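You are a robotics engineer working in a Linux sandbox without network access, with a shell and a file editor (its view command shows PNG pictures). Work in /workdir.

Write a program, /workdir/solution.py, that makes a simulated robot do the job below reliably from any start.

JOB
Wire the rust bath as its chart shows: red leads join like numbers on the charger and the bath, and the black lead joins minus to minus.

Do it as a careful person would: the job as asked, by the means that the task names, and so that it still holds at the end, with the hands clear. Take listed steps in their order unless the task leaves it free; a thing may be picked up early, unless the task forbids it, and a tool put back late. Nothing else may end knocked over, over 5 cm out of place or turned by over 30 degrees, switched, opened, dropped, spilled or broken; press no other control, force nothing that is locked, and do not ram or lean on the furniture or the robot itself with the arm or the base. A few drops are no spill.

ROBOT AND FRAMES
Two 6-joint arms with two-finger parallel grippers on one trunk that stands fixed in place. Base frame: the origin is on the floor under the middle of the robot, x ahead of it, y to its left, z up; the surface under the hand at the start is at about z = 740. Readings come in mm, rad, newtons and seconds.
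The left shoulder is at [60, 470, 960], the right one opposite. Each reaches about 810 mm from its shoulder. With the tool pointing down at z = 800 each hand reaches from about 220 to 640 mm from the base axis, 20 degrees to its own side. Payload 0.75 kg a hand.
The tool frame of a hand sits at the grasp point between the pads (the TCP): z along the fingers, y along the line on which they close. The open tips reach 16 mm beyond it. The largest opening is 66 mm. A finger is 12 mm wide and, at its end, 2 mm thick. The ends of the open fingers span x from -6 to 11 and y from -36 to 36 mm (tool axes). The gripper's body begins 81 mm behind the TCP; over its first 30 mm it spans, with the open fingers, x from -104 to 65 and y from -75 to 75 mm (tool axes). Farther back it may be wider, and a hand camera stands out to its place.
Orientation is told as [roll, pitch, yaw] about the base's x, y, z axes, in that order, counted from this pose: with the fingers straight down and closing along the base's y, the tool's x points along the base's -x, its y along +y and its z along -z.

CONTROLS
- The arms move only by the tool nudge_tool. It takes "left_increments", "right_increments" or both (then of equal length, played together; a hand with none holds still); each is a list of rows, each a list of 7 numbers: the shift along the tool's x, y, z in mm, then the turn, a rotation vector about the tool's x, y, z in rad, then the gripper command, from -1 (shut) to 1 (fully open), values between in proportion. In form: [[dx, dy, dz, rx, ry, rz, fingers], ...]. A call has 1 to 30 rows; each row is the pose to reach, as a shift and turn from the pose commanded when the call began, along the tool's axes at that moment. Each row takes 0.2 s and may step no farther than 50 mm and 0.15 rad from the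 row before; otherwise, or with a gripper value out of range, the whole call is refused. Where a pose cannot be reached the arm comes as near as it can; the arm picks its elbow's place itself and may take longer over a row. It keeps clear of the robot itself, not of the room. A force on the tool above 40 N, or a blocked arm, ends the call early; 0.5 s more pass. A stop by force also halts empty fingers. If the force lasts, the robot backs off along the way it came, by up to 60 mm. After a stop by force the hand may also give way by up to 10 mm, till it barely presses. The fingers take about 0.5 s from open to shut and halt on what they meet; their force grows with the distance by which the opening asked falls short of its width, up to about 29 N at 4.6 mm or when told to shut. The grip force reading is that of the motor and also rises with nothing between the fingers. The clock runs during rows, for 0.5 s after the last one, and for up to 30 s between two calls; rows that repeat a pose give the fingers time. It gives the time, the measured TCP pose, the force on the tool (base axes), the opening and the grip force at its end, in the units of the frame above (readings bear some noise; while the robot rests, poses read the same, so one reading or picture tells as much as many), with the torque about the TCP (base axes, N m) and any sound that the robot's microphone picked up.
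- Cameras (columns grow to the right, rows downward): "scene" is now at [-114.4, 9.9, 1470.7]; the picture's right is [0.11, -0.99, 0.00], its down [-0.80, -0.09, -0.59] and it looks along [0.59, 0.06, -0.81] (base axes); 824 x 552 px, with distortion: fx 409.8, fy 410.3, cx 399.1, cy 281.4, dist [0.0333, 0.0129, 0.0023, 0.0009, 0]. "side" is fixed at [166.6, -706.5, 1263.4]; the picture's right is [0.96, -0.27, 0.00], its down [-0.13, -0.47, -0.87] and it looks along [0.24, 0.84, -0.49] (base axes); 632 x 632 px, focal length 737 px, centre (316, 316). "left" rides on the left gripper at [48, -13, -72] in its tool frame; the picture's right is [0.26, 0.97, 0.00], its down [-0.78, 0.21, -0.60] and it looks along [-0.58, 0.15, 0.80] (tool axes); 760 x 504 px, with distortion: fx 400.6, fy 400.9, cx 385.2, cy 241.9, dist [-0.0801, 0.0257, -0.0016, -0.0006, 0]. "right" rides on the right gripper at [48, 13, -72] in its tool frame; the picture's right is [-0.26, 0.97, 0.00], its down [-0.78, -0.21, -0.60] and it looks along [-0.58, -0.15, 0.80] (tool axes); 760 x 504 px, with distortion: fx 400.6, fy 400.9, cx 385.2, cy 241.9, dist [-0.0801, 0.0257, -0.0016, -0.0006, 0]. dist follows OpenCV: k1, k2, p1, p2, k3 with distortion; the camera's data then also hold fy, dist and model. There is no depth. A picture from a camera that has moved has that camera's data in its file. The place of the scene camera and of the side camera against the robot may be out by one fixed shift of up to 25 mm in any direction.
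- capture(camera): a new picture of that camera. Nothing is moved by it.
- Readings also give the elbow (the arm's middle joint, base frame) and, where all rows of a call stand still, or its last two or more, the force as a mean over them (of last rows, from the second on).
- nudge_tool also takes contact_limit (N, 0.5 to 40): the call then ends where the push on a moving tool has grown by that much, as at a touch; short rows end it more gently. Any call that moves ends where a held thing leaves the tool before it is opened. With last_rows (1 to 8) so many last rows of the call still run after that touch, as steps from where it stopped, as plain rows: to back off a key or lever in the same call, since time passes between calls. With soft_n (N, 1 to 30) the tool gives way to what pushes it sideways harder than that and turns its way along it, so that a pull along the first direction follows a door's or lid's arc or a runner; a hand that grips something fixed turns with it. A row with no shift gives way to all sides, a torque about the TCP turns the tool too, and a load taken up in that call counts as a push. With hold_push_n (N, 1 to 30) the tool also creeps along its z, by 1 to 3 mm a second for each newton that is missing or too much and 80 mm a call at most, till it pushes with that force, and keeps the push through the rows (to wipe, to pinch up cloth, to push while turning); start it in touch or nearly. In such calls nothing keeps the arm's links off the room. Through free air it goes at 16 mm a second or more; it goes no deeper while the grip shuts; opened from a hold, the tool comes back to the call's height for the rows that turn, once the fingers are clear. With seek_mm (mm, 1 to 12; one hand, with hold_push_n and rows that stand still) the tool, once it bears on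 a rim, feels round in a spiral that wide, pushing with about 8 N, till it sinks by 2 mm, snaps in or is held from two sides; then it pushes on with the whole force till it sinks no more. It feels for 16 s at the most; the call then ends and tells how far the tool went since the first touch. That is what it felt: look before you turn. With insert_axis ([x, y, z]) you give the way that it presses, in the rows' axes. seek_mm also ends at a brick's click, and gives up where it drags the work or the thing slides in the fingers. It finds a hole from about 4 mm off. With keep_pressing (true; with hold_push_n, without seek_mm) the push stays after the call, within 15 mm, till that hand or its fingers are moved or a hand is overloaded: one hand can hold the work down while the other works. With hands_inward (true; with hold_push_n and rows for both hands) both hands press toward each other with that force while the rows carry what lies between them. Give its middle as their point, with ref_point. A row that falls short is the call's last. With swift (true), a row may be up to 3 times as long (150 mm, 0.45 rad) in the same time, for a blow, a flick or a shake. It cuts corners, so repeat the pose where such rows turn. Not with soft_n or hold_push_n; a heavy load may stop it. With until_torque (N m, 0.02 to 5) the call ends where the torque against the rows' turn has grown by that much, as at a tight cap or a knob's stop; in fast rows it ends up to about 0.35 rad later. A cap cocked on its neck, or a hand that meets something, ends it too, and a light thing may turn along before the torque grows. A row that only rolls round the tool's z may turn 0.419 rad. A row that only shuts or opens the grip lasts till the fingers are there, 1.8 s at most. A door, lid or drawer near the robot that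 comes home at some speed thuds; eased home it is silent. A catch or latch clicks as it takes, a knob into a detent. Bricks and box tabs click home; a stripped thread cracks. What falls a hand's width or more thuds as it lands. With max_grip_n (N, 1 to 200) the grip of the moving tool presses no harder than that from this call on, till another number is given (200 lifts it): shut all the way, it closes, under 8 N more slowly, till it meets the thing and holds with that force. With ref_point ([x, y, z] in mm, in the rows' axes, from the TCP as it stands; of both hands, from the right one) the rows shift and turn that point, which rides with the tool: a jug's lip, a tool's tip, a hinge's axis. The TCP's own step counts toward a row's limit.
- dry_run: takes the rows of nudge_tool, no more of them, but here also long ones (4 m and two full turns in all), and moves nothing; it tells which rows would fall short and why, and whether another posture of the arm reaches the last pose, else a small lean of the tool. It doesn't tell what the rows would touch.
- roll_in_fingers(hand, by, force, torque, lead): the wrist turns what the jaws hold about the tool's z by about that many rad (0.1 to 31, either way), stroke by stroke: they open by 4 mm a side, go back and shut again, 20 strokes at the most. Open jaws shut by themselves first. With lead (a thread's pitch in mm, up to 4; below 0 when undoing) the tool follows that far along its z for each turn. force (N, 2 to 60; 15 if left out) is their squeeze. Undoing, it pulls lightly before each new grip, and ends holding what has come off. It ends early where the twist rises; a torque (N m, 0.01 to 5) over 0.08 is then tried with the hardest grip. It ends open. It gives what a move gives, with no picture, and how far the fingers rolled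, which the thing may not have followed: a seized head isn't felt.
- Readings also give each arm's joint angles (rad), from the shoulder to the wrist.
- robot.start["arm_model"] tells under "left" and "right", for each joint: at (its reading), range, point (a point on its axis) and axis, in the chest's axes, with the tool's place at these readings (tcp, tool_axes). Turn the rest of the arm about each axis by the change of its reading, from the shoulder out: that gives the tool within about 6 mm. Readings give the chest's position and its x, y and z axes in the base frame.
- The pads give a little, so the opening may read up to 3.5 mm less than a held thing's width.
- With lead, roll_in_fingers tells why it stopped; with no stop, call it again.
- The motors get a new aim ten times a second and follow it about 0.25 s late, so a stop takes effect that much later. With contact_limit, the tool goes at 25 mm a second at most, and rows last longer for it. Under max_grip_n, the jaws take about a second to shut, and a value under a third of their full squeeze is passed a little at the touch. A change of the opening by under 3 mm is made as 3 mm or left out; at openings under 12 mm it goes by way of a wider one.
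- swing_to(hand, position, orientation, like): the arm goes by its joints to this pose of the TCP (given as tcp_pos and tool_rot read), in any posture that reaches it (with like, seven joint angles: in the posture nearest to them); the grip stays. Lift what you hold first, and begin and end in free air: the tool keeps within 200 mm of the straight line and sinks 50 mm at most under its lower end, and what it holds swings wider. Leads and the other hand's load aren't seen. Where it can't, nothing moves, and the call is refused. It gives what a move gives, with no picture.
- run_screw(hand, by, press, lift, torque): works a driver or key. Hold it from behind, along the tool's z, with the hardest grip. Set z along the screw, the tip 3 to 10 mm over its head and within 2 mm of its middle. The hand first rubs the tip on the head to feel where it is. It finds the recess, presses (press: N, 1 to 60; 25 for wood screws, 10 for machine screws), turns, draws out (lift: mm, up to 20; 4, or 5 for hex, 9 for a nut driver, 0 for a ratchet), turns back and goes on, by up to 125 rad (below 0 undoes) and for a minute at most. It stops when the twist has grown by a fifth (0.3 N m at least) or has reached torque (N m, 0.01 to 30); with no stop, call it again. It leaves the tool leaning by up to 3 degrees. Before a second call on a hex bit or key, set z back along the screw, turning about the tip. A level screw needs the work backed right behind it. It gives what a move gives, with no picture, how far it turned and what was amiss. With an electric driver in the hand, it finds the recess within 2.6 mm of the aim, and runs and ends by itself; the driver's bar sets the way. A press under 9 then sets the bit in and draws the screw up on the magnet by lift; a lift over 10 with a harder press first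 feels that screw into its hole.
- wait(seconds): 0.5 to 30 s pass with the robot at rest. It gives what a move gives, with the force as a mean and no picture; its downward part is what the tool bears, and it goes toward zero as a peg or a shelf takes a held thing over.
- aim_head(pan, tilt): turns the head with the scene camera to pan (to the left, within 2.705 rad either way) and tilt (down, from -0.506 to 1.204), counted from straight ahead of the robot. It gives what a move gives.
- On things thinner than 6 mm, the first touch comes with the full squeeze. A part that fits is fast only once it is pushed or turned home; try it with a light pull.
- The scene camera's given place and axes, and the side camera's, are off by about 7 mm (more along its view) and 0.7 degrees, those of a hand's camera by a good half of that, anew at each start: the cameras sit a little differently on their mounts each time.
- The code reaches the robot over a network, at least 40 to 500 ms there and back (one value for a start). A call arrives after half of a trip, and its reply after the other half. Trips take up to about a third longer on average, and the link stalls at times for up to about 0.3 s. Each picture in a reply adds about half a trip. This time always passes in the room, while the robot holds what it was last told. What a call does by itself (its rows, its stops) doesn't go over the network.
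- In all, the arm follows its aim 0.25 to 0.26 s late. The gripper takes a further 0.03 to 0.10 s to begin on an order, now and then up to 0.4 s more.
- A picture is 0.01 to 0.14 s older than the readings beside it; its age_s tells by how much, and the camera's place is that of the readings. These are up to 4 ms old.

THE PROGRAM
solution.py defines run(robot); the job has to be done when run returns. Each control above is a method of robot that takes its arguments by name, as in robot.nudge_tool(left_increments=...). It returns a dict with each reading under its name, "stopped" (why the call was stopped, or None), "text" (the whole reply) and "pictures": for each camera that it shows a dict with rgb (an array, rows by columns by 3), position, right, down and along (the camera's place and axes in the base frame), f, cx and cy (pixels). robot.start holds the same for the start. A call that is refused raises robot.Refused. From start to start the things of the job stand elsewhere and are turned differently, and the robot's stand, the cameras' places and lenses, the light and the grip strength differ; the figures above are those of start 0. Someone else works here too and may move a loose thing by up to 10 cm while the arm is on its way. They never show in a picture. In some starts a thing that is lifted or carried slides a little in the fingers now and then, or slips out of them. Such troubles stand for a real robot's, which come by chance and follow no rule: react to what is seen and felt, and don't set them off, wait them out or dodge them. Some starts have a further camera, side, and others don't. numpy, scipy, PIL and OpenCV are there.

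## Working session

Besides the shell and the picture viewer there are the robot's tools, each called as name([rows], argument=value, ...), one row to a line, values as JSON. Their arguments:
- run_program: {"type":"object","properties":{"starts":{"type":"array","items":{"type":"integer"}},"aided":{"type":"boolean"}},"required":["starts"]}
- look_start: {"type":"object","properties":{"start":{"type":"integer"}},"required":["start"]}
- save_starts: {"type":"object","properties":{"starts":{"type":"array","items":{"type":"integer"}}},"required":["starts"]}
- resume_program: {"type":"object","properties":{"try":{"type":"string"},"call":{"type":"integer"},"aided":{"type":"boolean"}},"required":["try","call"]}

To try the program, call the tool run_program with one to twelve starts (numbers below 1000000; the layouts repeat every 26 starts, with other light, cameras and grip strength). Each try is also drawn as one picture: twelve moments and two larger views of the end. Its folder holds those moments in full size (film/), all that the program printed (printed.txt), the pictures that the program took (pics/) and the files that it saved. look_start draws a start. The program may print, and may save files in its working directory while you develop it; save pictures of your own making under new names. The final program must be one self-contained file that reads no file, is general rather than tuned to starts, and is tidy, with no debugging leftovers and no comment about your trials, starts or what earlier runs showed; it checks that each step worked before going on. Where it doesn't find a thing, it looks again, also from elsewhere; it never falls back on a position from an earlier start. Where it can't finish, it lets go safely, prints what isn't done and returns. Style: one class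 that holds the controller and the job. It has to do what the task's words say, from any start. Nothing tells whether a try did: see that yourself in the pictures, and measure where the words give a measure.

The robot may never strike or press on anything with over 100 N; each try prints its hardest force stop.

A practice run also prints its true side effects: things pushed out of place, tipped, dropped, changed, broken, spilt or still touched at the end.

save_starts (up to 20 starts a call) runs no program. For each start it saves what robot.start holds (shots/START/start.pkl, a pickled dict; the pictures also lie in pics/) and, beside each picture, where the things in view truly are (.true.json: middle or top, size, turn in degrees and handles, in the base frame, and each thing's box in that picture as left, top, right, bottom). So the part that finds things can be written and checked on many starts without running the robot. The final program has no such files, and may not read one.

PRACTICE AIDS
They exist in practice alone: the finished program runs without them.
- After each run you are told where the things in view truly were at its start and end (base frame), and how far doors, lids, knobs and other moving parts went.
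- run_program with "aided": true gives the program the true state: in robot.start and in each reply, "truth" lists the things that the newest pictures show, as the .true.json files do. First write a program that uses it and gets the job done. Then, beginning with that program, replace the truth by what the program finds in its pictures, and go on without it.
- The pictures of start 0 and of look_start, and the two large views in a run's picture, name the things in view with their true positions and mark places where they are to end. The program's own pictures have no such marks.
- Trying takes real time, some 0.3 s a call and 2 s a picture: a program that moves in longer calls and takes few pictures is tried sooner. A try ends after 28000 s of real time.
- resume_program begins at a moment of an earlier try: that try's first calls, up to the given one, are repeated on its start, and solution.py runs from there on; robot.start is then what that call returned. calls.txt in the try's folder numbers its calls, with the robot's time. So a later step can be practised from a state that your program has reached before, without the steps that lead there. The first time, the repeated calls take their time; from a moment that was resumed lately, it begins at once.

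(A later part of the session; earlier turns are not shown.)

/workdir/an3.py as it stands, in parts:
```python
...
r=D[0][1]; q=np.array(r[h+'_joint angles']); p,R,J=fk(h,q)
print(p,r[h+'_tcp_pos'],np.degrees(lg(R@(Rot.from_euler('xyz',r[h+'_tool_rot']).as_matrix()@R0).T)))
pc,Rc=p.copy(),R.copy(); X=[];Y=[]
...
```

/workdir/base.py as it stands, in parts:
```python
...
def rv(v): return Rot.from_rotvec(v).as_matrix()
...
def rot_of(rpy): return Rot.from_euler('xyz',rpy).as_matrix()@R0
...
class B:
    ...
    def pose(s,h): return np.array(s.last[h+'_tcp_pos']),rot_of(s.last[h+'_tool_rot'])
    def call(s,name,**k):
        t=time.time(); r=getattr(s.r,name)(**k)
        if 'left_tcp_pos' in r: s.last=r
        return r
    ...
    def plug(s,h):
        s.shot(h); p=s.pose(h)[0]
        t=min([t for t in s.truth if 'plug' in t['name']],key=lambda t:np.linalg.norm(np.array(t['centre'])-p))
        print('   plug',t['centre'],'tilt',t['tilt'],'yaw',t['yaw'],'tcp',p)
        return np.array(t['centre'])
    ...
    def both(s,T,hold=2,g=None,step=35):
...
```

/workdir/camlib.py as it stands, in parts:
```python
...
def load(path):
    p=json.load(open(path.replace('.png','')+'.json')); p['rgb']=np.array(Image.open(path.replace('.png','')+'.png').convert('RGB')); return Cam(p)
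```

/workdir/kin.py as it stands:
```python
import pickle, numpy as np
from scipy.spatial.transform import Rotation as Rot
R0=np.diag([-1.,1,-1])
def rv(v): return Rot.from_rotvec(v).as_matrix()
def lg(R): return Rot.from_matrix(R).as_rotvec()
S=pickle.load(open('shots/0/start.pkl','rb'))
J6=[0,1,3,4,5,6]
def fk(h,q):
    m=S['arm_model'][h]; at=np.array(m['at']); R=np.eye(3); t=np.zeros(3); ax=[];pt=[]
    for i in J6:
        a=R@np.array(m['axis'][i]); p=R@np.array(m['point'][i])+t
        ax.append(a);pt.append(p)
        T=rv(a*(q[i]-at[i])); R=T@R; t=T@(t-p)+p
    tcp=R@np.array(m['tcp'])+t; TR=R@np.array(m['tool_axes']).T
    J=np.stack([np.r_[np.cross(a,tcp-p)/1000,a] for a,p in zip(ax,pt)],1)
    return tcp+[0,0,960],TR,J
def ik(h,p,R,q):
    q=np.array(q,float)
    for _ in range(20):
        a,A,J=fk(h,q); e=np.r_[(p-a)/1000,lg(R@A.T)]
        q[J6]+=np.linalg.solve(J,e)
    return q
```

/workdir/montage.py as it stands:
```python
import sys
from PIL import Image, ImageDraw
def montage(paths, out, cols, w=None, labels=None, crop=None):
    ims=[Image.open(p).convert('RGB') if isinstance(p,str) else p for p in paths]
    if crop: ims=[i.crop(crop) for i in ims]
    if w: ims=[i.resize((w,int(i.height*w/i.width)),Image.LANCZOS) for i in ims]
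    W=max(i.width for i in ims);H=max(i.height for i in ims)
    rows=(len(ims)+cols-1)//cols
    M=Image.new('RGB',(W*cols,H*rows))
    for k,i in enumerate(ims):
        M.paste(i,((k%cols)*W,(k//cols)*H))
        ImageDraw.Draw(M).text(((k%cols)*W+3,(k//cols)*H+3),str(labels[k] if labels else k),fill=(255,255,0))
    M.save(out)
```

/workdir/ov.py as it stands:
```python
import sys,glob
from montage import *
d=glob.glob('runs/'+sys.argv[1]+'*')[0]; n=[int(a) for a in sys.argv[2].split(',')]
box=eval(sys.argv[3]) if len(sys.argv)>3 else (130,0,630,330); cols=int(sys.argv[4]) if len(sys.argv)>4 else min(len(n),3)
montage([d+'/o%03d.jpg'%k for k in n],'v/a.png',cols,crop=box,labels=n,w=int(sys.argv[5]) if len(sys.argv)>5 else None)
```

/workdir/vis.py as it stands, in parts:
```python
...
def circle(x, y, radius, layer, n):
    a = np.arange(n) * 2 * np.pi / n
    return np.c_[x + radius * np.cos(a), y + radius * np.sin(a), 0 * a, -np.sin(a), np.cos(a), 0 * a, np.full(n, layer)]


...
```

```bash
cd /workdir && sed -n 75,110p runs/011_start0/log.txt | sed 's/\["[a-z]* joints allow[^"]*"\]//' | cut -c1-200; grep -h -A1 "gauge view" runs/011_start6/log.txt | grep "=" | awk '{$1="";print}' | tr '\n' ';' | cut -c1-2500; ls runs/011_start0 | head -20; ls runs/011_start0/pics | head
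```

```text
   = 0.75 p [ 0.2 -0.4 12.5] slant 49.9
  mount [(array([0., 0., 0.]), 0.0), (array([ 5.8,  0.1, -6.6]), np.float64(0.95))] offset [array([0., 0., 0.]), array([7.4, 5.2, 0. ])]
 insert bath 2
    #42 t62 r 17 [  12.3    4.1 -124.1] -> [307.8 -84.8 947.8] F [-1. -2. -1.] w 13.6  
    #43 t64 r 3 [-31.5  73.8  34.1] -> [350.6  -9.7 942.2] F [-2. -5. -1.] w 13.6  
    #44 t65 r 2 [-36.6  -1.   28.9] -> [397.   -9.5 936.2] F [-4. -5. -1.] w 13.6  
    #45 pic right true [399.0, -3.0, 925.0] tilt 17 yaw -175.0
  gauge view
   = 0.65 p [ 0.7 -0.2 11.3] slant 50.3
    dev bath [514.2 -98.7 841.2] [ 0.7  2.  -1.1] d [-3.2 -2.6 -4.9] score 0.72
    #46 t66 r 3 [-9.6 -2.9 41.6] -> [429.2 -11.3 910.2] F [0. 1. 2.] w 13.6  
    #47 t67 r 1 [ 6.1 -1.2  1.2] -> [426.5 -12.5 903. ] F [1. 2. 2.] w 13.6  
    #48 pic right true [430.0, -4.0, 894.0] tilt 1 yaw -175.0
  gauge view
   = 0.51 p [ 1.  -0.1 10.6] slant 56.4
    dev bath [ 520.9 -101.1  845.3] [-0.2 -0.2 -0.7] d [ 1.7 -3.6 -1.2] score 0.66
    #49 t68 r 2 [-10.7  -1.7  34.6] -> [455.2 -14.7 883.7] F [-2. -5.  0.] w 13.6  
    #50 t69 r 1 [-5.9  0.2  1. ] -> [460.  -15.6 885.8] F [-4. -3.  1.] w 13.6  
    #51 t70 r 1 [-1.4  1.  -1.7] -> [460.3 -14.6 887.1] F [-2. -4.  1.] w 13.6  
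    #52 pic right true [464.0, -5.0, 880.0] tilt 7 yaw -176.0
  gauge view
   = 0.56 p [ 0.6 -0.2 11.3] slant 54.6
    dev bath [ 522.7 -100.5  844.2] [ 0.  -0.1 -0.3] d [ 1.  -0.8 -0.5] score 0.56
    #53 t71 r 1 [-7.8  0.1 11.6] -> [473.5 -14.1 890.9] F [-2. -5.  0.] w 13.6  
    #54 t72 r 1 [ 2.9 -0.9  3.1] -> [474.3 -14.2 887.1] F [-4. -5.  1.] w 13.6  
    #55 t73 r 1 [ 0.3 -0.8  0.2] -> [474.3 -14.2 886.6] F [-3. -6.  1.] w 13.6  
    #56 t78 r 10 [0. 0. 0.] -> [475.3 -14.9 873.1] F [-1. -3.  1.] w 13.6 {'hold_push_n': 14, 'seek_mm': 4} ["right joints allow a turn about the tool's z of: [1.222, -4.712]", 'the right tool went si
    #57 pic right true [479.0, -6.0, 865.0] tilt 5 yaw -176.0
  gauge view
   = 0.29 p [-0.5 -0.  10. ] slant 51.3
    #58 t94 r 10 [0. 0. 0.] -> [476.8 -15.5 868.4] F [-1. -2.  2.] w 13.6 {'hold_push_n': 22, 'seek_mm': 4} ["right joints allow a turn about the tool's z of: [1.222, -4.712]", 'the right tool went si
    #59 pic right true [480.0, -6.0, 861.0] tilt 1 yaw -176.0
  gauge view
   = 0.34 p [ 1.2 -0.1 10.6] slant 59.4
    #60 t96 r 3 [0. 0. 0.] -> [476.7 -15.4 868.4] F [-2. -4. -0.] w 25.5  
    #61 t98 r 4 [ 13.5  -2.3 -45.1] -> [434.6 -16.  868.5] F [ 3.  5. -2.] w 25.5  
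 0.74 p [-0.5 -0.3 10.2] slant -90.6; 0.88 p [ 2.4 -0.1 14.8] slant 52.5; 0.62 p [ 2.6 -0.1 14.2] slant 52.8; 0.53 p [ 3.5 0.3 11.4] slant 51.8; 0.41 p [ 3.2 -0. 13.6] slant 49.4; 0.38 p [ 1.7 -0.1 11.8] slant 74.0; 0.21 p [-4.3 -0. 2.5] slant 97.5; 0.78 p [-4.6 0.2 9.2] slant 93.6; 0.77 p [-1.2 0.2 10.4] slant 55.3; 0.81 p [-1.2 0.2 10.4] slant 55.8; 0.77 p [-1.3 0.2 10.6] slant 56.0; 0.74 p [-1.3 0.1 10.5] slant 55.7; 0.46 p [-2.5 0. 7.6] slant 47.8; 0.12 p [-6.1 -0. 4.1] slant 29.5; 0.78 p [-0.5 0.2 9.3] slant 54.2; 0.75 p [-0.4 0.1 9. ] slant 54.5; 0.77 p [-0.5 0.1 9.1] slant 54.7; 0.68 p [-0.5 0.1 9.1] slant 54.5; 0.42 p [-1.1 0.2 9.3] slant 55.7; 0.32 p [-1.3 0.1 9.2] slant 60.8; 0.82 p [ 3.4 -0.1 13.8] slant 52.5; 0.72 p [ 3.4 -0.3 14.3] slant 53.7; 0.61 p [ 4.5 -0.1 12.8] slant 61.4; 0.67 p [ 3.7 -0.2 13.7] slant 59.6; 0.51 p [ 3. -0.3 13.9] slant 59.9; 0.35 p [ 3.9 -0.1 12.8] slant 64.8; 0.97 p [ 1.3 0.2 11. ] slant 55.1; 0.88 p [ 1.4 0.2 11. ] slant 55.5; 0.88 p [ 1.3 0.2 10.9] slant 55.6; 0.84 p [ 1.2 0.2 11. ] slant 55.3; 0.76 p [ 0.4 0.2 11.3] slant 46.5; 0.52 p [-0.1 0.2 10.9] slant 55.5; 0.94 p [ 0.7 -0.4 13.9] slant 53.0; 0.85 p [ 1. -0.4 13.2] slant 53.2; 0.59 p [ 2.3 -0.3 11.8] slant 65.4; 0.91 p [ 0.5 -0.4 14. ] slant 53.5; 0.73 p [ 0.4 -0.3 12.8] slant 48.9; 0.80 p [-1.8 0.2 8.6] slant 53.1; 0.82 p [-1.7 0.1 8.4] slant 53.3; 0.79 p [-1.9 0.1 8.7] slant 53.9; 0.74 p [-1.8 0.1 8.6] slant 53.8; 0.46 p [-2.2 0.2 8.7] slant 54.8; 0.80 p [ 2.1 -0.3 14.2] slant 52.8; 0.75 p [ 2.6 -0.2 12.8] slant 52.7;
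calls.txt
film
film.png
log.txt
o000.jpg
o004.jpg
o007.jpg
o009.jpg
o013.jpg
o017.jpg
o027.jpg
o030.jpg
o034.jpg
o037.jpg
o041.jpg
o045.jpg
o048.jpg
o052.jpg
o057.jpg
o059.jpg
000_left.json
000_left.png
000_right.json
000_right.png
000_scene.json
000_scene.png
000_side.json
000_side.png
005_scene.json
005_scene.png
```

```bash
cd /workdir && python3 ov.py 011_start0 41,45,49,54,57,59 "(200,60,500,360)" 3 450
```

```text
Traceback (most recent call last):
  File "/workdir/ov.py", line 5, in <module>
    montage([d+'/o%03d.jpg'%k for k in n],'v/a.png',cols,crop=box,labels=n,w=int(sys.argv[5]) if len(sys.argv)>5 else None)
    ~~~~~~~^^^^^^^^^^^^^^^^^^^^^^^^^^^^^^^^^^^^^^^^^^^^^^^^^^^^^^^^^^^^^^^^^^^^^^^^^^^^^^^^^^^^^^^^^^^^^^^^^^^^^^^^^^^^^^^^
  File "/workdir/montage.py", line 4, in montage
    ims=[Image.open(p).convert('RGB') if isinstance(p,str) else p for p in paths]
         ~~~~~~~~~~^^^
FileNotFoundError: [Errno 2] No such file or directory: 'runs/011_start0/o049.jpg'
```

```bash
cd /workdir && python3 ov.py 011_start0 41,45,48,52,57,59 "(220,40,520,340)" 3 480
```

```text
(no output)
```

View /workdir/v/a.png

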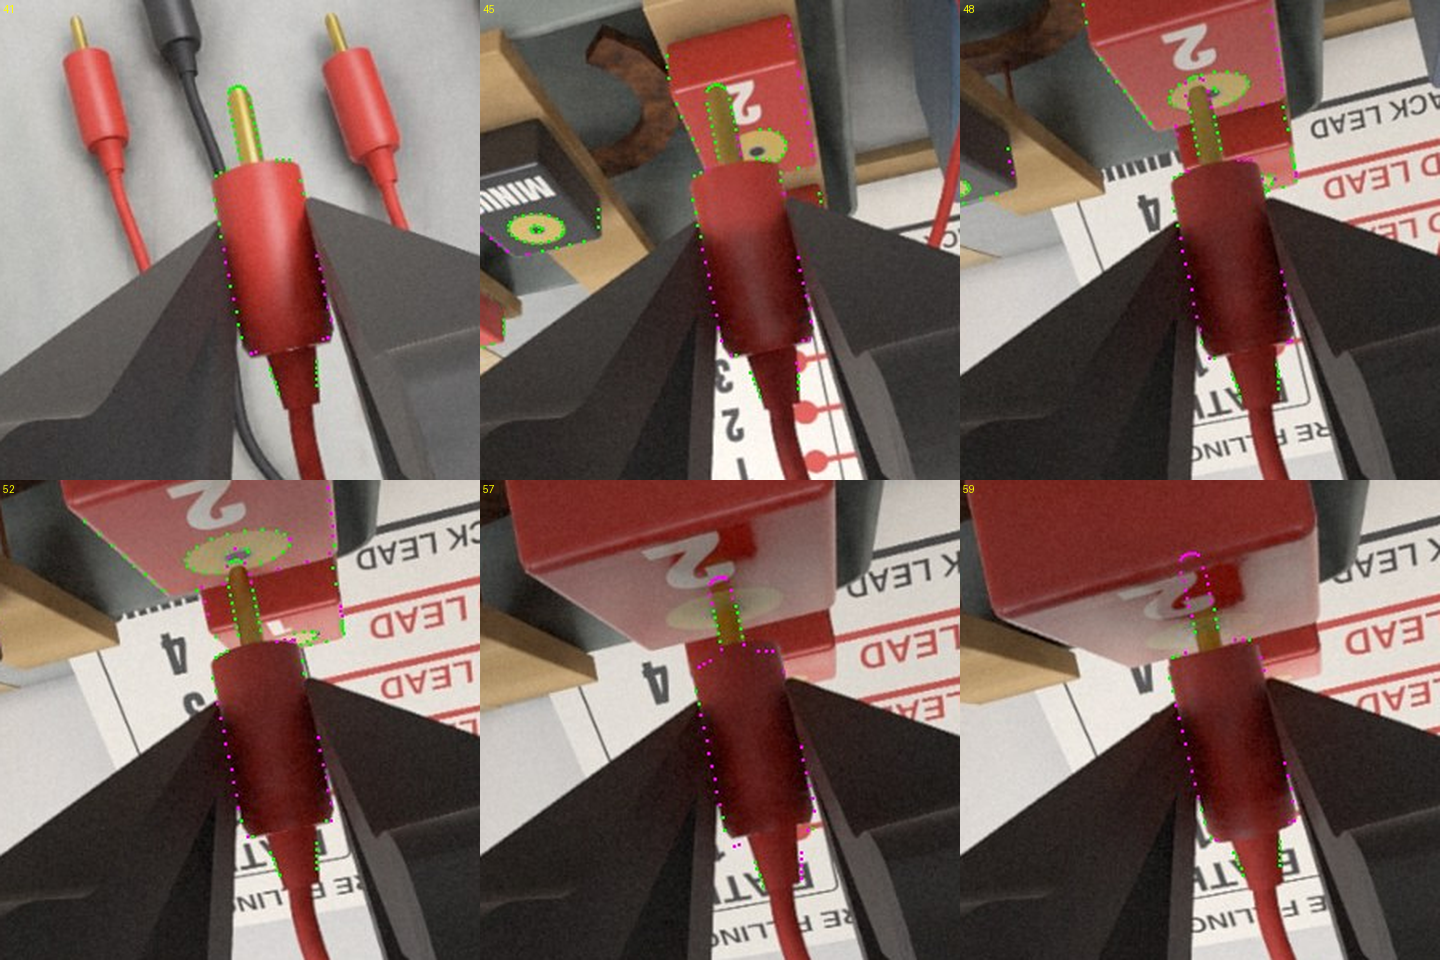

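```bash
cd /workdir && python3 -c "
import json
d=json.load(open('shots/6/pics/000_scene.true.json'))
d=d if isinstance(d,list) else list(d.values())[-1]
for t in d:
    if 'plug' not in t['name'] and 'lead' not in t['name']: print(t)
" | cut -c1-420; grep -n -A26 "insert charger 2" runs/011_start6/log.txt | sed 's/\["[a-z]* joints allow[^"]*"\]//' | cut -c1-150; cat ds.py
```

```text
{'name': 'blue charger', 'centre': [533.0, 120.0, 780.0], 'size': [200.0, 130.0, 80.0], 'yaw': -90.0, 'tilt': 0, 'foot_top_z': [740.0, 820.0], 'box': [326, 209, 415, 271]}
206: insert charger 2
207-    #119 t182 l 20 [ -6.8  11.  -81.2] -> [394.5 210.9 905.5] F [ 3. -4. -0.] w 13.6  
208-    #120 t183 l 2 [ 3.9 -5.  -3.2] -> [389.6 205.  914.3] F [ 2. -1.  1.] w 13.6  
209-    #121 t184 l 2 [ -6.7 -55.3  14.8] -> [401.4 153.9 908. ] F [-1.  3. -1.] w 13.6  
210-    #122 t185 l 2 [-37.   -4.3  28.5] -> [444.2 148.1 904.6] F [-3.  2.  1.] w 13.6  
211-    #123 pic left true [448.0, 158.0, 888.0] tilt 24 yaw -16.0
212-  gauge view
213-   = 0.81 p [-1.2  0.2 10.4] slant 55.8
214-    dev charger [539.8 107.3 824.7] [ 4.2 -2.8 -4.2] d [-5.4 -2.6  4.7] score 0.82
215-    #124 t187 l 4 [-5.1 -1.  35.6] -> [473.9 142.8 884.2] F [ 1. -1.  2.] w 13.6  
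216-    #125 t188 l 1 [ 8.1  3.9 -1.5] -> [469.4 147.4 878.1] F [ 0. -0.  2.] w 13.6  
217-    #126 pic left true [480.0, 170.0, 862.0] tilt 1 yaw -17.0
218-  gauge view
219-   = 0.77 p [-1.3  0.2 10.6] slant 56.0
220-    dev charger [532.9  95.4 827.1] [-0.6 -0.1 -1. ] d [ -5.8 -13.    4.2] score 0.64
221-    #127 t189 l 1 [ -5.3 -10.1  27.2] -> [489.8 139.5 863.4] F [-2.  2.  1.] w 13.6  
222-    #128 t190 l 1 [-6.6 -2.7  1.9] -> [495.  135.7 867.1] F [-3.  4.  1.] w 13.6  
223-    #129 pic left true [506.0, 158.0, 851.0] tilt 0 yaw -18.0
224-  gauge view
225-   = 0.74 p [-1.3  0.1 10.5] slant 55.7
226-    dev charger [532.5  97.1 826.5] [-0.1  0.1  0.1] d [-1.2  0.   0. ] score 0.59
227-    #130 t190 l 1 [-6.2  1.4 10.8] -> [507.4 136.  867.5] F [-4.  3.  1.] w 13.6  
228-    #131 t204 l 10 [0. 0. 0.] -> [502.2 131.4 856.9] F [-1.  0.  1.] w 13.4 {'hold_push_n': 14, 'seek_mm': 4} ["left joints allow a turn about the
229-    #132 pic left true [515.0, 155.0, 844.0] tilt 28 yaw -22.0
230-  gauge view
231-   = 0.46 p [-2.5  0.   7.6] slant 47.8
232-    #133 t213 l 10 [0. 0. 0.] -> [504.  127.  842.5] F [-0.  2.  2.] w 13.6 {'hold_push_n': 22, 'seek_mm': 4} ["left joints allow a turn about the
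import pickle,glob,numpy as np
from PIL import Image
def dataset(pat='runs/010_*'):
    out=[]
    for d in sorted(glob.glob(pat)):
        D=pickle.load(open(d+'/data.pkl','rb'))
        fs=[f for f in sorted(glob.glob(d+'/pics/*.png')) if not f.split('/')[-1].startswith('000')]
        assert len(fs)==len(D)
        for e,f in zip(D,fs):
            e['pic']['rgb']=np.array(Image.open(f).convert('RGB')); e['file']=f; e['start']=int(d.split('start')[1]); out.append(e)
    return out
```

```bash
cd /workdir
cat > e9.py <<'EOF'
def run(robot):
    b=B(robot); h=min(('left','right'),key=lambda h:robot.start[h+'_grip_width']); b.g[h]=-1.
    p0,R0_=b.pose(h)
    def show(tag,r):
        p,R=b.pose(h)
        print(tag,'t%.1f'%r['time_s'],'d',(p-p0).round(1),'rot',np.degrees(lg(R@R0_.T)).round(1),'F',np.round(r[h+'_force']),'SNAP'*('snap' in r['text']),(r['stopped'] or '')[:50])
    def go(tag,rows,**k):
        r=b.call('nudge_tool',**{h+'_increments':[[*map(float,x),-1.] for x in rows]},**k); show(tag,r); return r
    def dn(): return b.pose(h)[1].T@[0,0,-1.]
    def fin():
        c=b.plug(h)
    ax=lambda: list(map(float,dn()))
    go('down',[np.r_[dn()*d,0,0,0] for d in (3,6,9,12)])
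    if V==1:
        for f in (10,18,26):
            r=go('push%d'%f,[np.zeros(6)]*12,hold_push_n=f,soft_n=1,insert_axis=ax())
            if 'snap' in r['text']: break
    if V==2:
        for f in (10,18,26):
            r=go('push%d'%f,[np.zeros(6)]*12,hold_push_n=f,insert_axis=ax())
            if 'snap' in r['text']: break
    if V==3:
        for f in (10,18,26):
            r=go('push%d'%f,[np.zeros(6)]*12,hold_push_n=f,soft_n=1,insert_axis=ax(),ref_point=[23.6,0,32])
            if 'snap' in r['text']: break
    fin()
EOF
(cat base.py; echo "V=1"; cat e9.py) > solution.py; grep -n "^231\|^ *231\|^328\|^171" runs/011_start0/calls.txt | cut -c1-200
```

```text
171:171 229.6 s nudge_tool
231:231 307.4 s nudge_tool
328:328 432.3 s nudge_tool
```

resume_program(try="011_start0", call=231, aided=true)

```text
start 0: the program ran to its end; ended at 329 s after 5 calls; force stops 0; side effects: rb lead2 b is still touched; picture: runs/013_start0/film.png
truly, at the start (base frame, mm): red lead middle [229.0, 30.0, 743.0]; red banana plug middle [233.0, 299.0, 747.0], turned 178.0 degrees; red banana plug middle [225.0, -239.0, 747.0], turned 177.0 degrees; red lead middle [272.0, 58.0, 743.0]; red banana plug middle [269.0, 327.0, 747.0], turned 179.0 degrees; red banana plug middle [276.0, -211.0, 747.0], turned 179.0 degrees; red lead middle [352.0, 27.0, 743.0]; red banana plug middle [352.0, 296.0, 747.0], turned -180.0 degrees; red banana plug middle [352.0, -242.0, 747.0], turned 180.0 degrees; red lead middle [417.0, 65.0, 743.0]; red banana plug middle [427.0, 333.0, 747.0], turned 176.0 degrees; red banana plug middle [406.0, -204.0, 747.0], turned 176.0 degrees; black lead middle [319.0, 6.0, 743.0]; black banana plug middle [316.0, 275.0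, 747.0], turned 179.0 degrees; black banana plug middle [322.0, -263.0, 747.0], turned 179.0 degrees; grey rust bath middle [516.0, -92.0, 793.0], turned -90.0 degrees
truly, at the end (base frame, mm): red lead middle [229.0, 30.0, 743.0]; red banana plug middle [233.0, 299.0, 747.0], turned 178.0 degrees; red banana plug middle [225.0, -239.0, 747.0], turned 177.0 degrees; red lead middle [272.0, 58.0, 743.0]; red banana plug middle [269.0, 327.0, 747.0], turned 179.0 degrees; red banana plug middle [276.0, -211.0, 747.0], turned 179.0 degrees; red lead middle [524.0, -8.0, 883.0]; red banana plug middle [633.0, 131.0, 764.0], turned -73.0 degrees; red banana plug middle [491.0, -175.0, 871.0], turned 160.0 degrees; red lead middle [482.0, 90.0, 817.0]; red banana plug middle [518.0, 218.0, 828.0], turned -156.0 degrees; red banana plug middle [480.0, -6.0, 861.0], turned -176.0 degrees; black lead middle [319.0, 6.0, 743.0]; black banana plug middle [316.0, 275.0, 747.0], turned -179.0 degrees; black banana plug middle [322.0, -263.0, 747.0], turned -179.0 degrees; grey rust bath middle [516.0, -92.0, 793.0], turned -90.0 degrees
down t319.6 d [ 2.7  2.4 -7.6] rot [ 0.9 -0.2 -0. ] F [-0.  1.  2.]  
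push10 t322.7 d [ 6.   3.2 -9.8] rot [ 1.2 -1.4  0.3] F [4. 2. 9.]  
push18 t325.7 d [  7.1   3.5 -10. ] rot [ 1.3 -1.2  0.3] F [ 2. -2. 20.]  
push26 t328.7 d [ 11.5   2.8 -11.9] rot [ 2.3 -2.2 -0. ] F [ 1. -2. 26.]  
   plug [491.0, -175.0, 871.0] tilt 21 yaw 160.0 tcp [ 487.5 -185.   879.2]
```

```bash
cd /workdir && cat > e10.py <<'EOF'
J6=[0,1,3,4,5,6]
def run(robot):
    b=B(robot); D=[]
    def fk(h,q):
        m=robot.start['arm_model'][h]; at=np.array(m['at']); R=np.eye(3); t=np.zeros(3)
        for k,i in enumerate(J6):
            a=R@np.array(m['axis'][i]); p=R@np.array(m['point'][i])+t
            T=rv(a*(q[k]-at[i])); R=T@R; t=T@(t-p)+p
        return R@np.array(m['tcp'])+t+[0,0,960],R@np.array(m['tool_axes']).T
    import io,contextlib
    with contextlib.redirect_stdout(io.StringIO()):
        b.both({'left':(np.array([470.,200,930]),rot_of([0,-.89,-.2])),'right':(np.array([500.,-150,930]),rot_of([0,-.89,.3]))})
    H=('left','right')
    q={h:np.array(b.last[h+'_joint angles'])[J6] for h in H}
    step=np.radians([.1,.1,.12,.25,.25,.5]); rng=np.random.default_rng(0)
    seq=[step*s for s in [1]*8+[-1]*14+[1]*12]+[step*rng.normal(size=6)*3 for _ in range(36)]
    for dq in seq:
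        k={}
        for h in H:
            p,R=fk(h,q[h]); q[h]=q[h]+dq; p2,R2=fk(h,q[h])
            k[h+'_increments']=[[*map(float,R.T@(p2-p)),*map(float,lg(R.T@R2)),1.]]*2
        r=b.call('nudge_tool',**k)
        D.append((dq,{k:v for k,v in r.items() if k not in('pictures','truth')}))
    pickle.dump((robot.start['arm_model'],D),open('data.pkl','wb'))
EOF
cat base.py e10.py > solution.py
```

```text
(no output)
```

run_program(starts=[0,6,20], aided=true)

```text
start 0: the program ran to its end; ended at 75 s after 71 calls; force stops 0; side effects: none; picture: runs/014_start0/film.png
truly, at the start (base frame, mm): red lead middle [229.0, 30.0, 743.0]; red banana plug middle [233.0, 299.0, 747.0], turned 178.0 degrees; red banana plug middle [225.0, -239.0, 747.0], turned 177.0 degrees; red lead middle [272.0, 58.0, 743.0]; red banana plug middle [269.0, 327.0, 747.0], turned 179.0 degrees; red banana plug middle [276.0, -211.0, 747.0], turned 179.0 degrees; red lead middle [352.0, 27.0, 743.0]; red banana plug middle [352.0, 296.0, 747.0], turned -180.0 degrees; red banana plug middle [352.0, -242.0, 747.0], turned 180.0 degrees; red lead middle [417.0, 65.0, 743.0]; red banana plug middle [427.0, 333.0, 747.0], turned 176.0 degrees; red banana plug middle [406.0, -204.0, 747.0], turned 176.0 degrees; black lead middle [319.0, 6.0, 743.0]; black banana plug middle [316.0, 275.0, 747.0], turned 179.0 degrees; black banana plug middle [322.0, -263.0, 747.0], turned 179.0 degrees; grey rust bath middle [516.0, -92.0, 793.0], turned -90.0 degrees
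truly, at the end (base frame, mm): red lead middle [229.0, 30.0, 743.0]; red banana plug middle [233.0, 299.0, 747.0], turned 178.0 degrees; red banana plug middle [225.0, -239.0, 747.0], turned 177.0 degrees; red lead middle [272.0, 58.0, 743.0]; red banana plug middle [269.0, 327.0, 747.0], turned 179.0 degrees; red banana plug middle [276.0, -211.0, 747.0], turned 179.0 degrees; red lead middle [352.0, 27.0, 743.0]; red banana plug middle [352.0, 296.0, 747.0], turned -180.0 degrees; red banana plug middle [352.0, -242.0, 747.0], turned 180.0 degrees; red lead middle [417.0, 65.0, 743.0]; red banana plug middle [427.0, 333.0, 747.0], turned 176.0 degrees; red banana plug middle [406.0, -204.0, 747.0], turned 176.0 degrees; black lead middle [319.0, 6.0, 743.0]; black banana plug middle [316.0, 275.0, 747.0], turned 179.0 degrees; black banana plug middle [322.0, -263.0, 747.0], turned 179.0 degrees; grey rust bath middle [516.0, -92.0, 793.0], turned -90.0 degrees

start 6: the program ran to its end; ended at 72 s after 71 calls; force stops 0; side effects: none; picture: runs/014_start6/film.png
truly, at the start (base frame, mm): red lead middle [238.0, -7.0, 743.0]; red banana plug middle [240.0, 262.0, 747.0], turned 178.0 degrees; red banana plug middle [236.0, -276.0, 747.0], turned 178.0 degrees; red lead middle [280.0, -34.0, 743.0]; red banana plug middle [274.0, 235.0, 747.0], turned 180.0 degrees; red banana plug middle [286.0, -303.0, 747.0], turned 179.0 degrees; red lead middle [352.0, -23.0, 743.0]; red banana plug middle [352.0, 246.0, 747.0], turned -180.0 degrees; red banana plug middle [352.0, -292.0, 747.0], turned 180.0 degrees; red lead middle [422.0, -28.0, 743.0]; red banana plug middle [431.0, 241.0, 747.0], turned 177.0 degrees; red banana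 plug middle [413.0, -297.0, 747.0], turned 176.0 degrees; black lead middle [319.0, -20.0, 743.0]; black banana plug middle [319.0, 249.0, 747.0], turned -180.0 degrees; black banana plug middle [319.0, -289.0, 747.0], turned 180.0 degrees; blue charger middle [533.0, 120.0, 780.0], turned -90.0 degrees
truly, at the end (base frame, mm): red lead middle [238.0, -7.0, 743.0]; red banana plug middle [240.0, 262.0, 747.0], turned 178.0 degrees; red banana plug middle [236.0, -276.0, 747.0], turned 178.0 degrees; red lead middle [280.0, -34.0, 743.0]; red banana plug middle [274.0, 235.0, 747.0], turned 180.0 degrees; red banana plug middle [286.0, -303.0, 747.0], turned 179.0 degrees; red lead middle [352.0, -23.0, 743.0]; red banana plug middle [352.0, 246.0, 747.0], turned -180.0 degrees; red banana plug middle [352.0, -292.0, 747.0], turned 180.0 degrees; red lead middle [422.0, -28.0, 743.0]; red banana plug middle [431.0, 241.0, 747.0], turned 177.0 degrees; red banana plug middle [413.0, -297.0, 747.0], turned 176.0 degrees; black lead middle [319.0, -20.0, 743.0]; black banana plug middle [319.0, 249.0, 747.0], turned -180.0 degrees; black banana plug middle [319.0, -289.0, 747.0], turned 180.0 degrees; grey rust bath middle [541.0, -120.0, 793.0], turned -92.0 degrees

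start 20: the program ran to its end; ended at 87 s after 71 calls; force stops 0; side effects: none; picture: runs/014_start20/film.png
truly, at the start (base frame, mm): red lead middle [275.0, 155.0, 743.0]; red banana plug middle [269.0, 424.0, 747.0], turned 180.0 degrees; red banana plug middle [281.0, -114.0, 747.0], turned 179.0 degrees; red lead middle [326.0, 141.0, 743.0]; red banana plug middle [323.0, 410.0, 747.0], turned 179.0 degrees; red banana plug middle [329.0, -128.0, 747.0], turned 179.0 degrees; red lead middle [462.0, 123.0, 743.0]; red banana plug middle [472.0, 397.0, 747.0], turned 167.0 degrees; red banana plug middle [494.0, -141.0, 747.0], turned 180.0 degrees; red lead middle [420.0, 124.0, 743.0]; red banana plug middle [416.0, 393.0, 747.0], turned -180.0 degrees; red banana plug middle [425.0, -145.0, 747.0], turned 179.0 degrees; black lead middle [363.0, 105.0, 743.0]; black banana plug middle [365.0, 374.0, 747.0], turned 178.0 degrees; black banana plug middle [362.0, -164.0, 747.0], turned 178.0 degrees; grey rust bath middle [551.0, 28.0, 793.0], turned -93.0 degrees
truly, at the end (base frame, mm): red lead middle [275.0, 155.0, 743.0]; red banana plug middle [269.0, 424.0, 747.0], turned 180.0 degrees; red banana plug middle [281.0, -114.0, 747.0], turned 179.0 degrees; red lead middle [326.0, 141.0, 743.0]; red banana plug middle [323.0, 410.0, 747.0], turned 179.0 degrees; red banana plug middle [329.0, -128.0, 747.0], turned 179.0 degrees; red lead middle [462.0, 123.0, 743.0]; red banana plug middle [472.0, 397.0, 747.0], turned 167.0 degrees; red banana plug middle [494.0, -141.0, 747.0], turned 180.0 degrees; red lead middle [420.0, 124.0, 743.0]; red banana plug middle [416.0, 393.0, 747.0], turned -180.0 degrees; red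 banana plug middle [425.0, -145.0, 747.0], turned 179.0 degrees; black lead middle [363.0, 105.0, 743.0]; black banana plug middle [365.0, 374.0, 747.0], turned 178.0 degrees; black banana plug middle [362.0, -164.0, 747.0], turned 178.0 degrees; blue charger middle [575.0, 273.0, 780.0], turned -93.0 degrees
```

```bash
cd /workdir && cat > an4.py <<'EOF'
import glob, kin
from kin import *
import matplotlib; matplotlib.use('Agg'); import matplotlib.pyplot as plt
np.set_printoptions(precision=2,suppress=True,linewidth=220)
fig,ax=plt.subplots(3,6,figsize=(15,7))
for a,d in zip(ax,sorted(glob.glob('runs/014_*'))):
    m,D=pickle.load(open(d+'/data.pkl','rb')); kin.S['arm_model']=m
    for h in ('left','right'):
        qc=np.cumsum([x for x,_ in D],0)
        q=np.array([ik(h,np.array(r[h+'_tcp_pos']),Rot.from_euler('xyz',r[h+'_tool_rot']).as_matrix()@R0,r[h+'_joint angles'])[J6] for _,r in D])
        q-=q[0]; e=np.degrees(qc-q)
        for j in range(6):
            a[j].plot(np.degrees(qc[:34,j]),np.degrees(q[:34,j]),'.-',ms=3,lw=.6)
        print(d,h,'range',e.max(0)-e.min(0),'slow',e[:34].max(0)-e[:34].min(0))
plt.tight_layout(); plt.savefig('v/a.png',dpi=80)
EOF
python3 an4.py
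```

```text
Traceback (most recent call last):
  File "/workdir/an4.py", line 3, in <module>
    import matplotlib; matplotlib.use('Agg'); import matplotlib.pyplot as plt
    ^^^^^^^^^^^^^^^^^
ModuleNotFoundError: No module named 'matplotlib'
```

View /workdir/v/a.png

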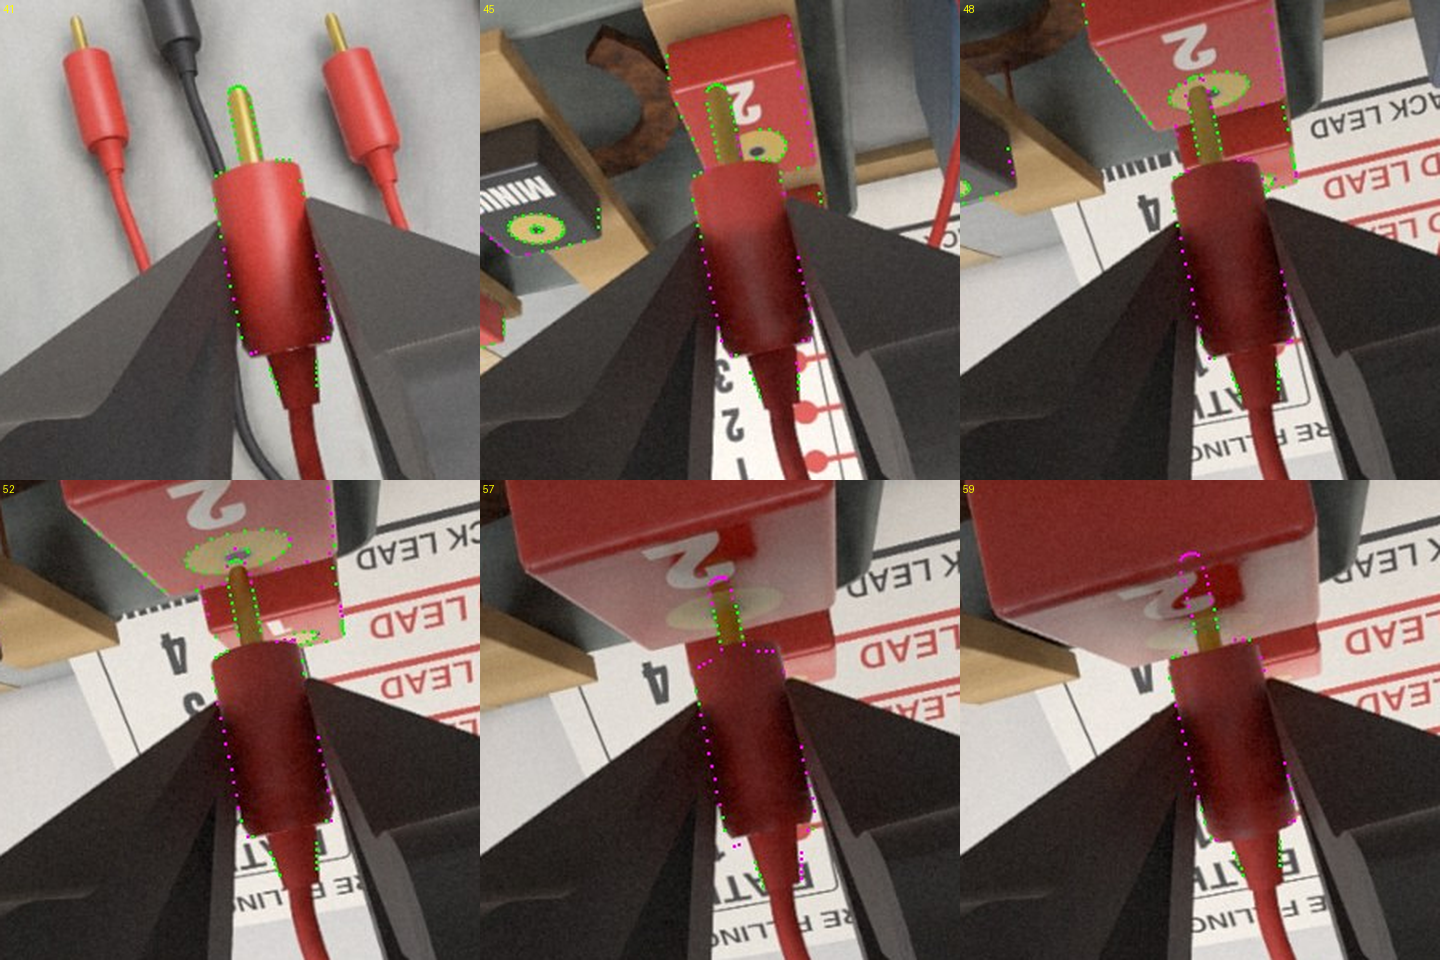

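```bash
cd /workdir && cat > an4.py <<'EOF'
import glob, kin, cv2
from kin import *
np.set_printoptions(precision=2,suppress=True,linewidth=220)
im=np.full((540,1080,3),255,np.uint8)
for i,d in enumerate(sorted(glob.glob('runs/014_*'))):
    m,D=pickle.load(open(d+'/data.pkl','rb')); kin.S['arm_model']=m
    for h,c in (('left',(255,0,0)),('right',(0,0,255))):
        qc=np.cumsum([x for x,_ in D],0)
        q=np.array([ik(h,np.array(r[h+'_tcp_pos']),Rot.from_euler('xyz',r[h+'_tool_rot']).as_matrix()@R0,r[h+'_joint angles'])[J6] for _,r in D])
        q-=q[0]; e=np.degrees(qc-q)
        for j in range(6):
            s=D[0][0][j]
            P=np.c_[qc[:34,j]/s*10+80+180*j,-q[:34,j]/s*10+100+180*i].round().astype(np.int32)
            cv2.polylines(im,[P],False,c,1)
            for p in P: cv2.circle(im,tuple(map(int,p)),2,c,-1)
        print(d,h,'range',e.max(0)-e.min(0),'slow',e[:34].max(0)-e[:34].min(0))
cv2.imwrite('v/a.png',im)
EOF
python3 an4.py
```

```text
runs/014_start0 left range [0.58 1.55 1.09 3.07 1.17 3.26] slow [0.55 1.55 0.98 2.24 1.17 2.33]
runs/014_start0 right range [0.67 1.5  1.09 2.52 1.13 2.33] slow [0.66 1.5  1.09 1.64 1.13 1.78]
runs/014_start20 left range [0.75 1.53 1.26 2.63 1.22 3.28] slow [0.56 1.53 1.13 2.54 0.95 2.52]
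runs/014_start20 right range [0.61 1.61 0.93 2.24 0.98 2.29] slow [0.51 1.55 0.81 2.21 0.86 2.29]
runs/014_start6 left range [0.59 1.45 1.1  2.2  1.21 2.1 ] slow [0.53 1.45 0.89 1.45 1.12 1.37]
runs/014_start6 right range [0.67 1.55 1.18 2.59 0.9  2.68] slow [0.57 1.49 0.85 2.28 0.9  2.5 ]
```

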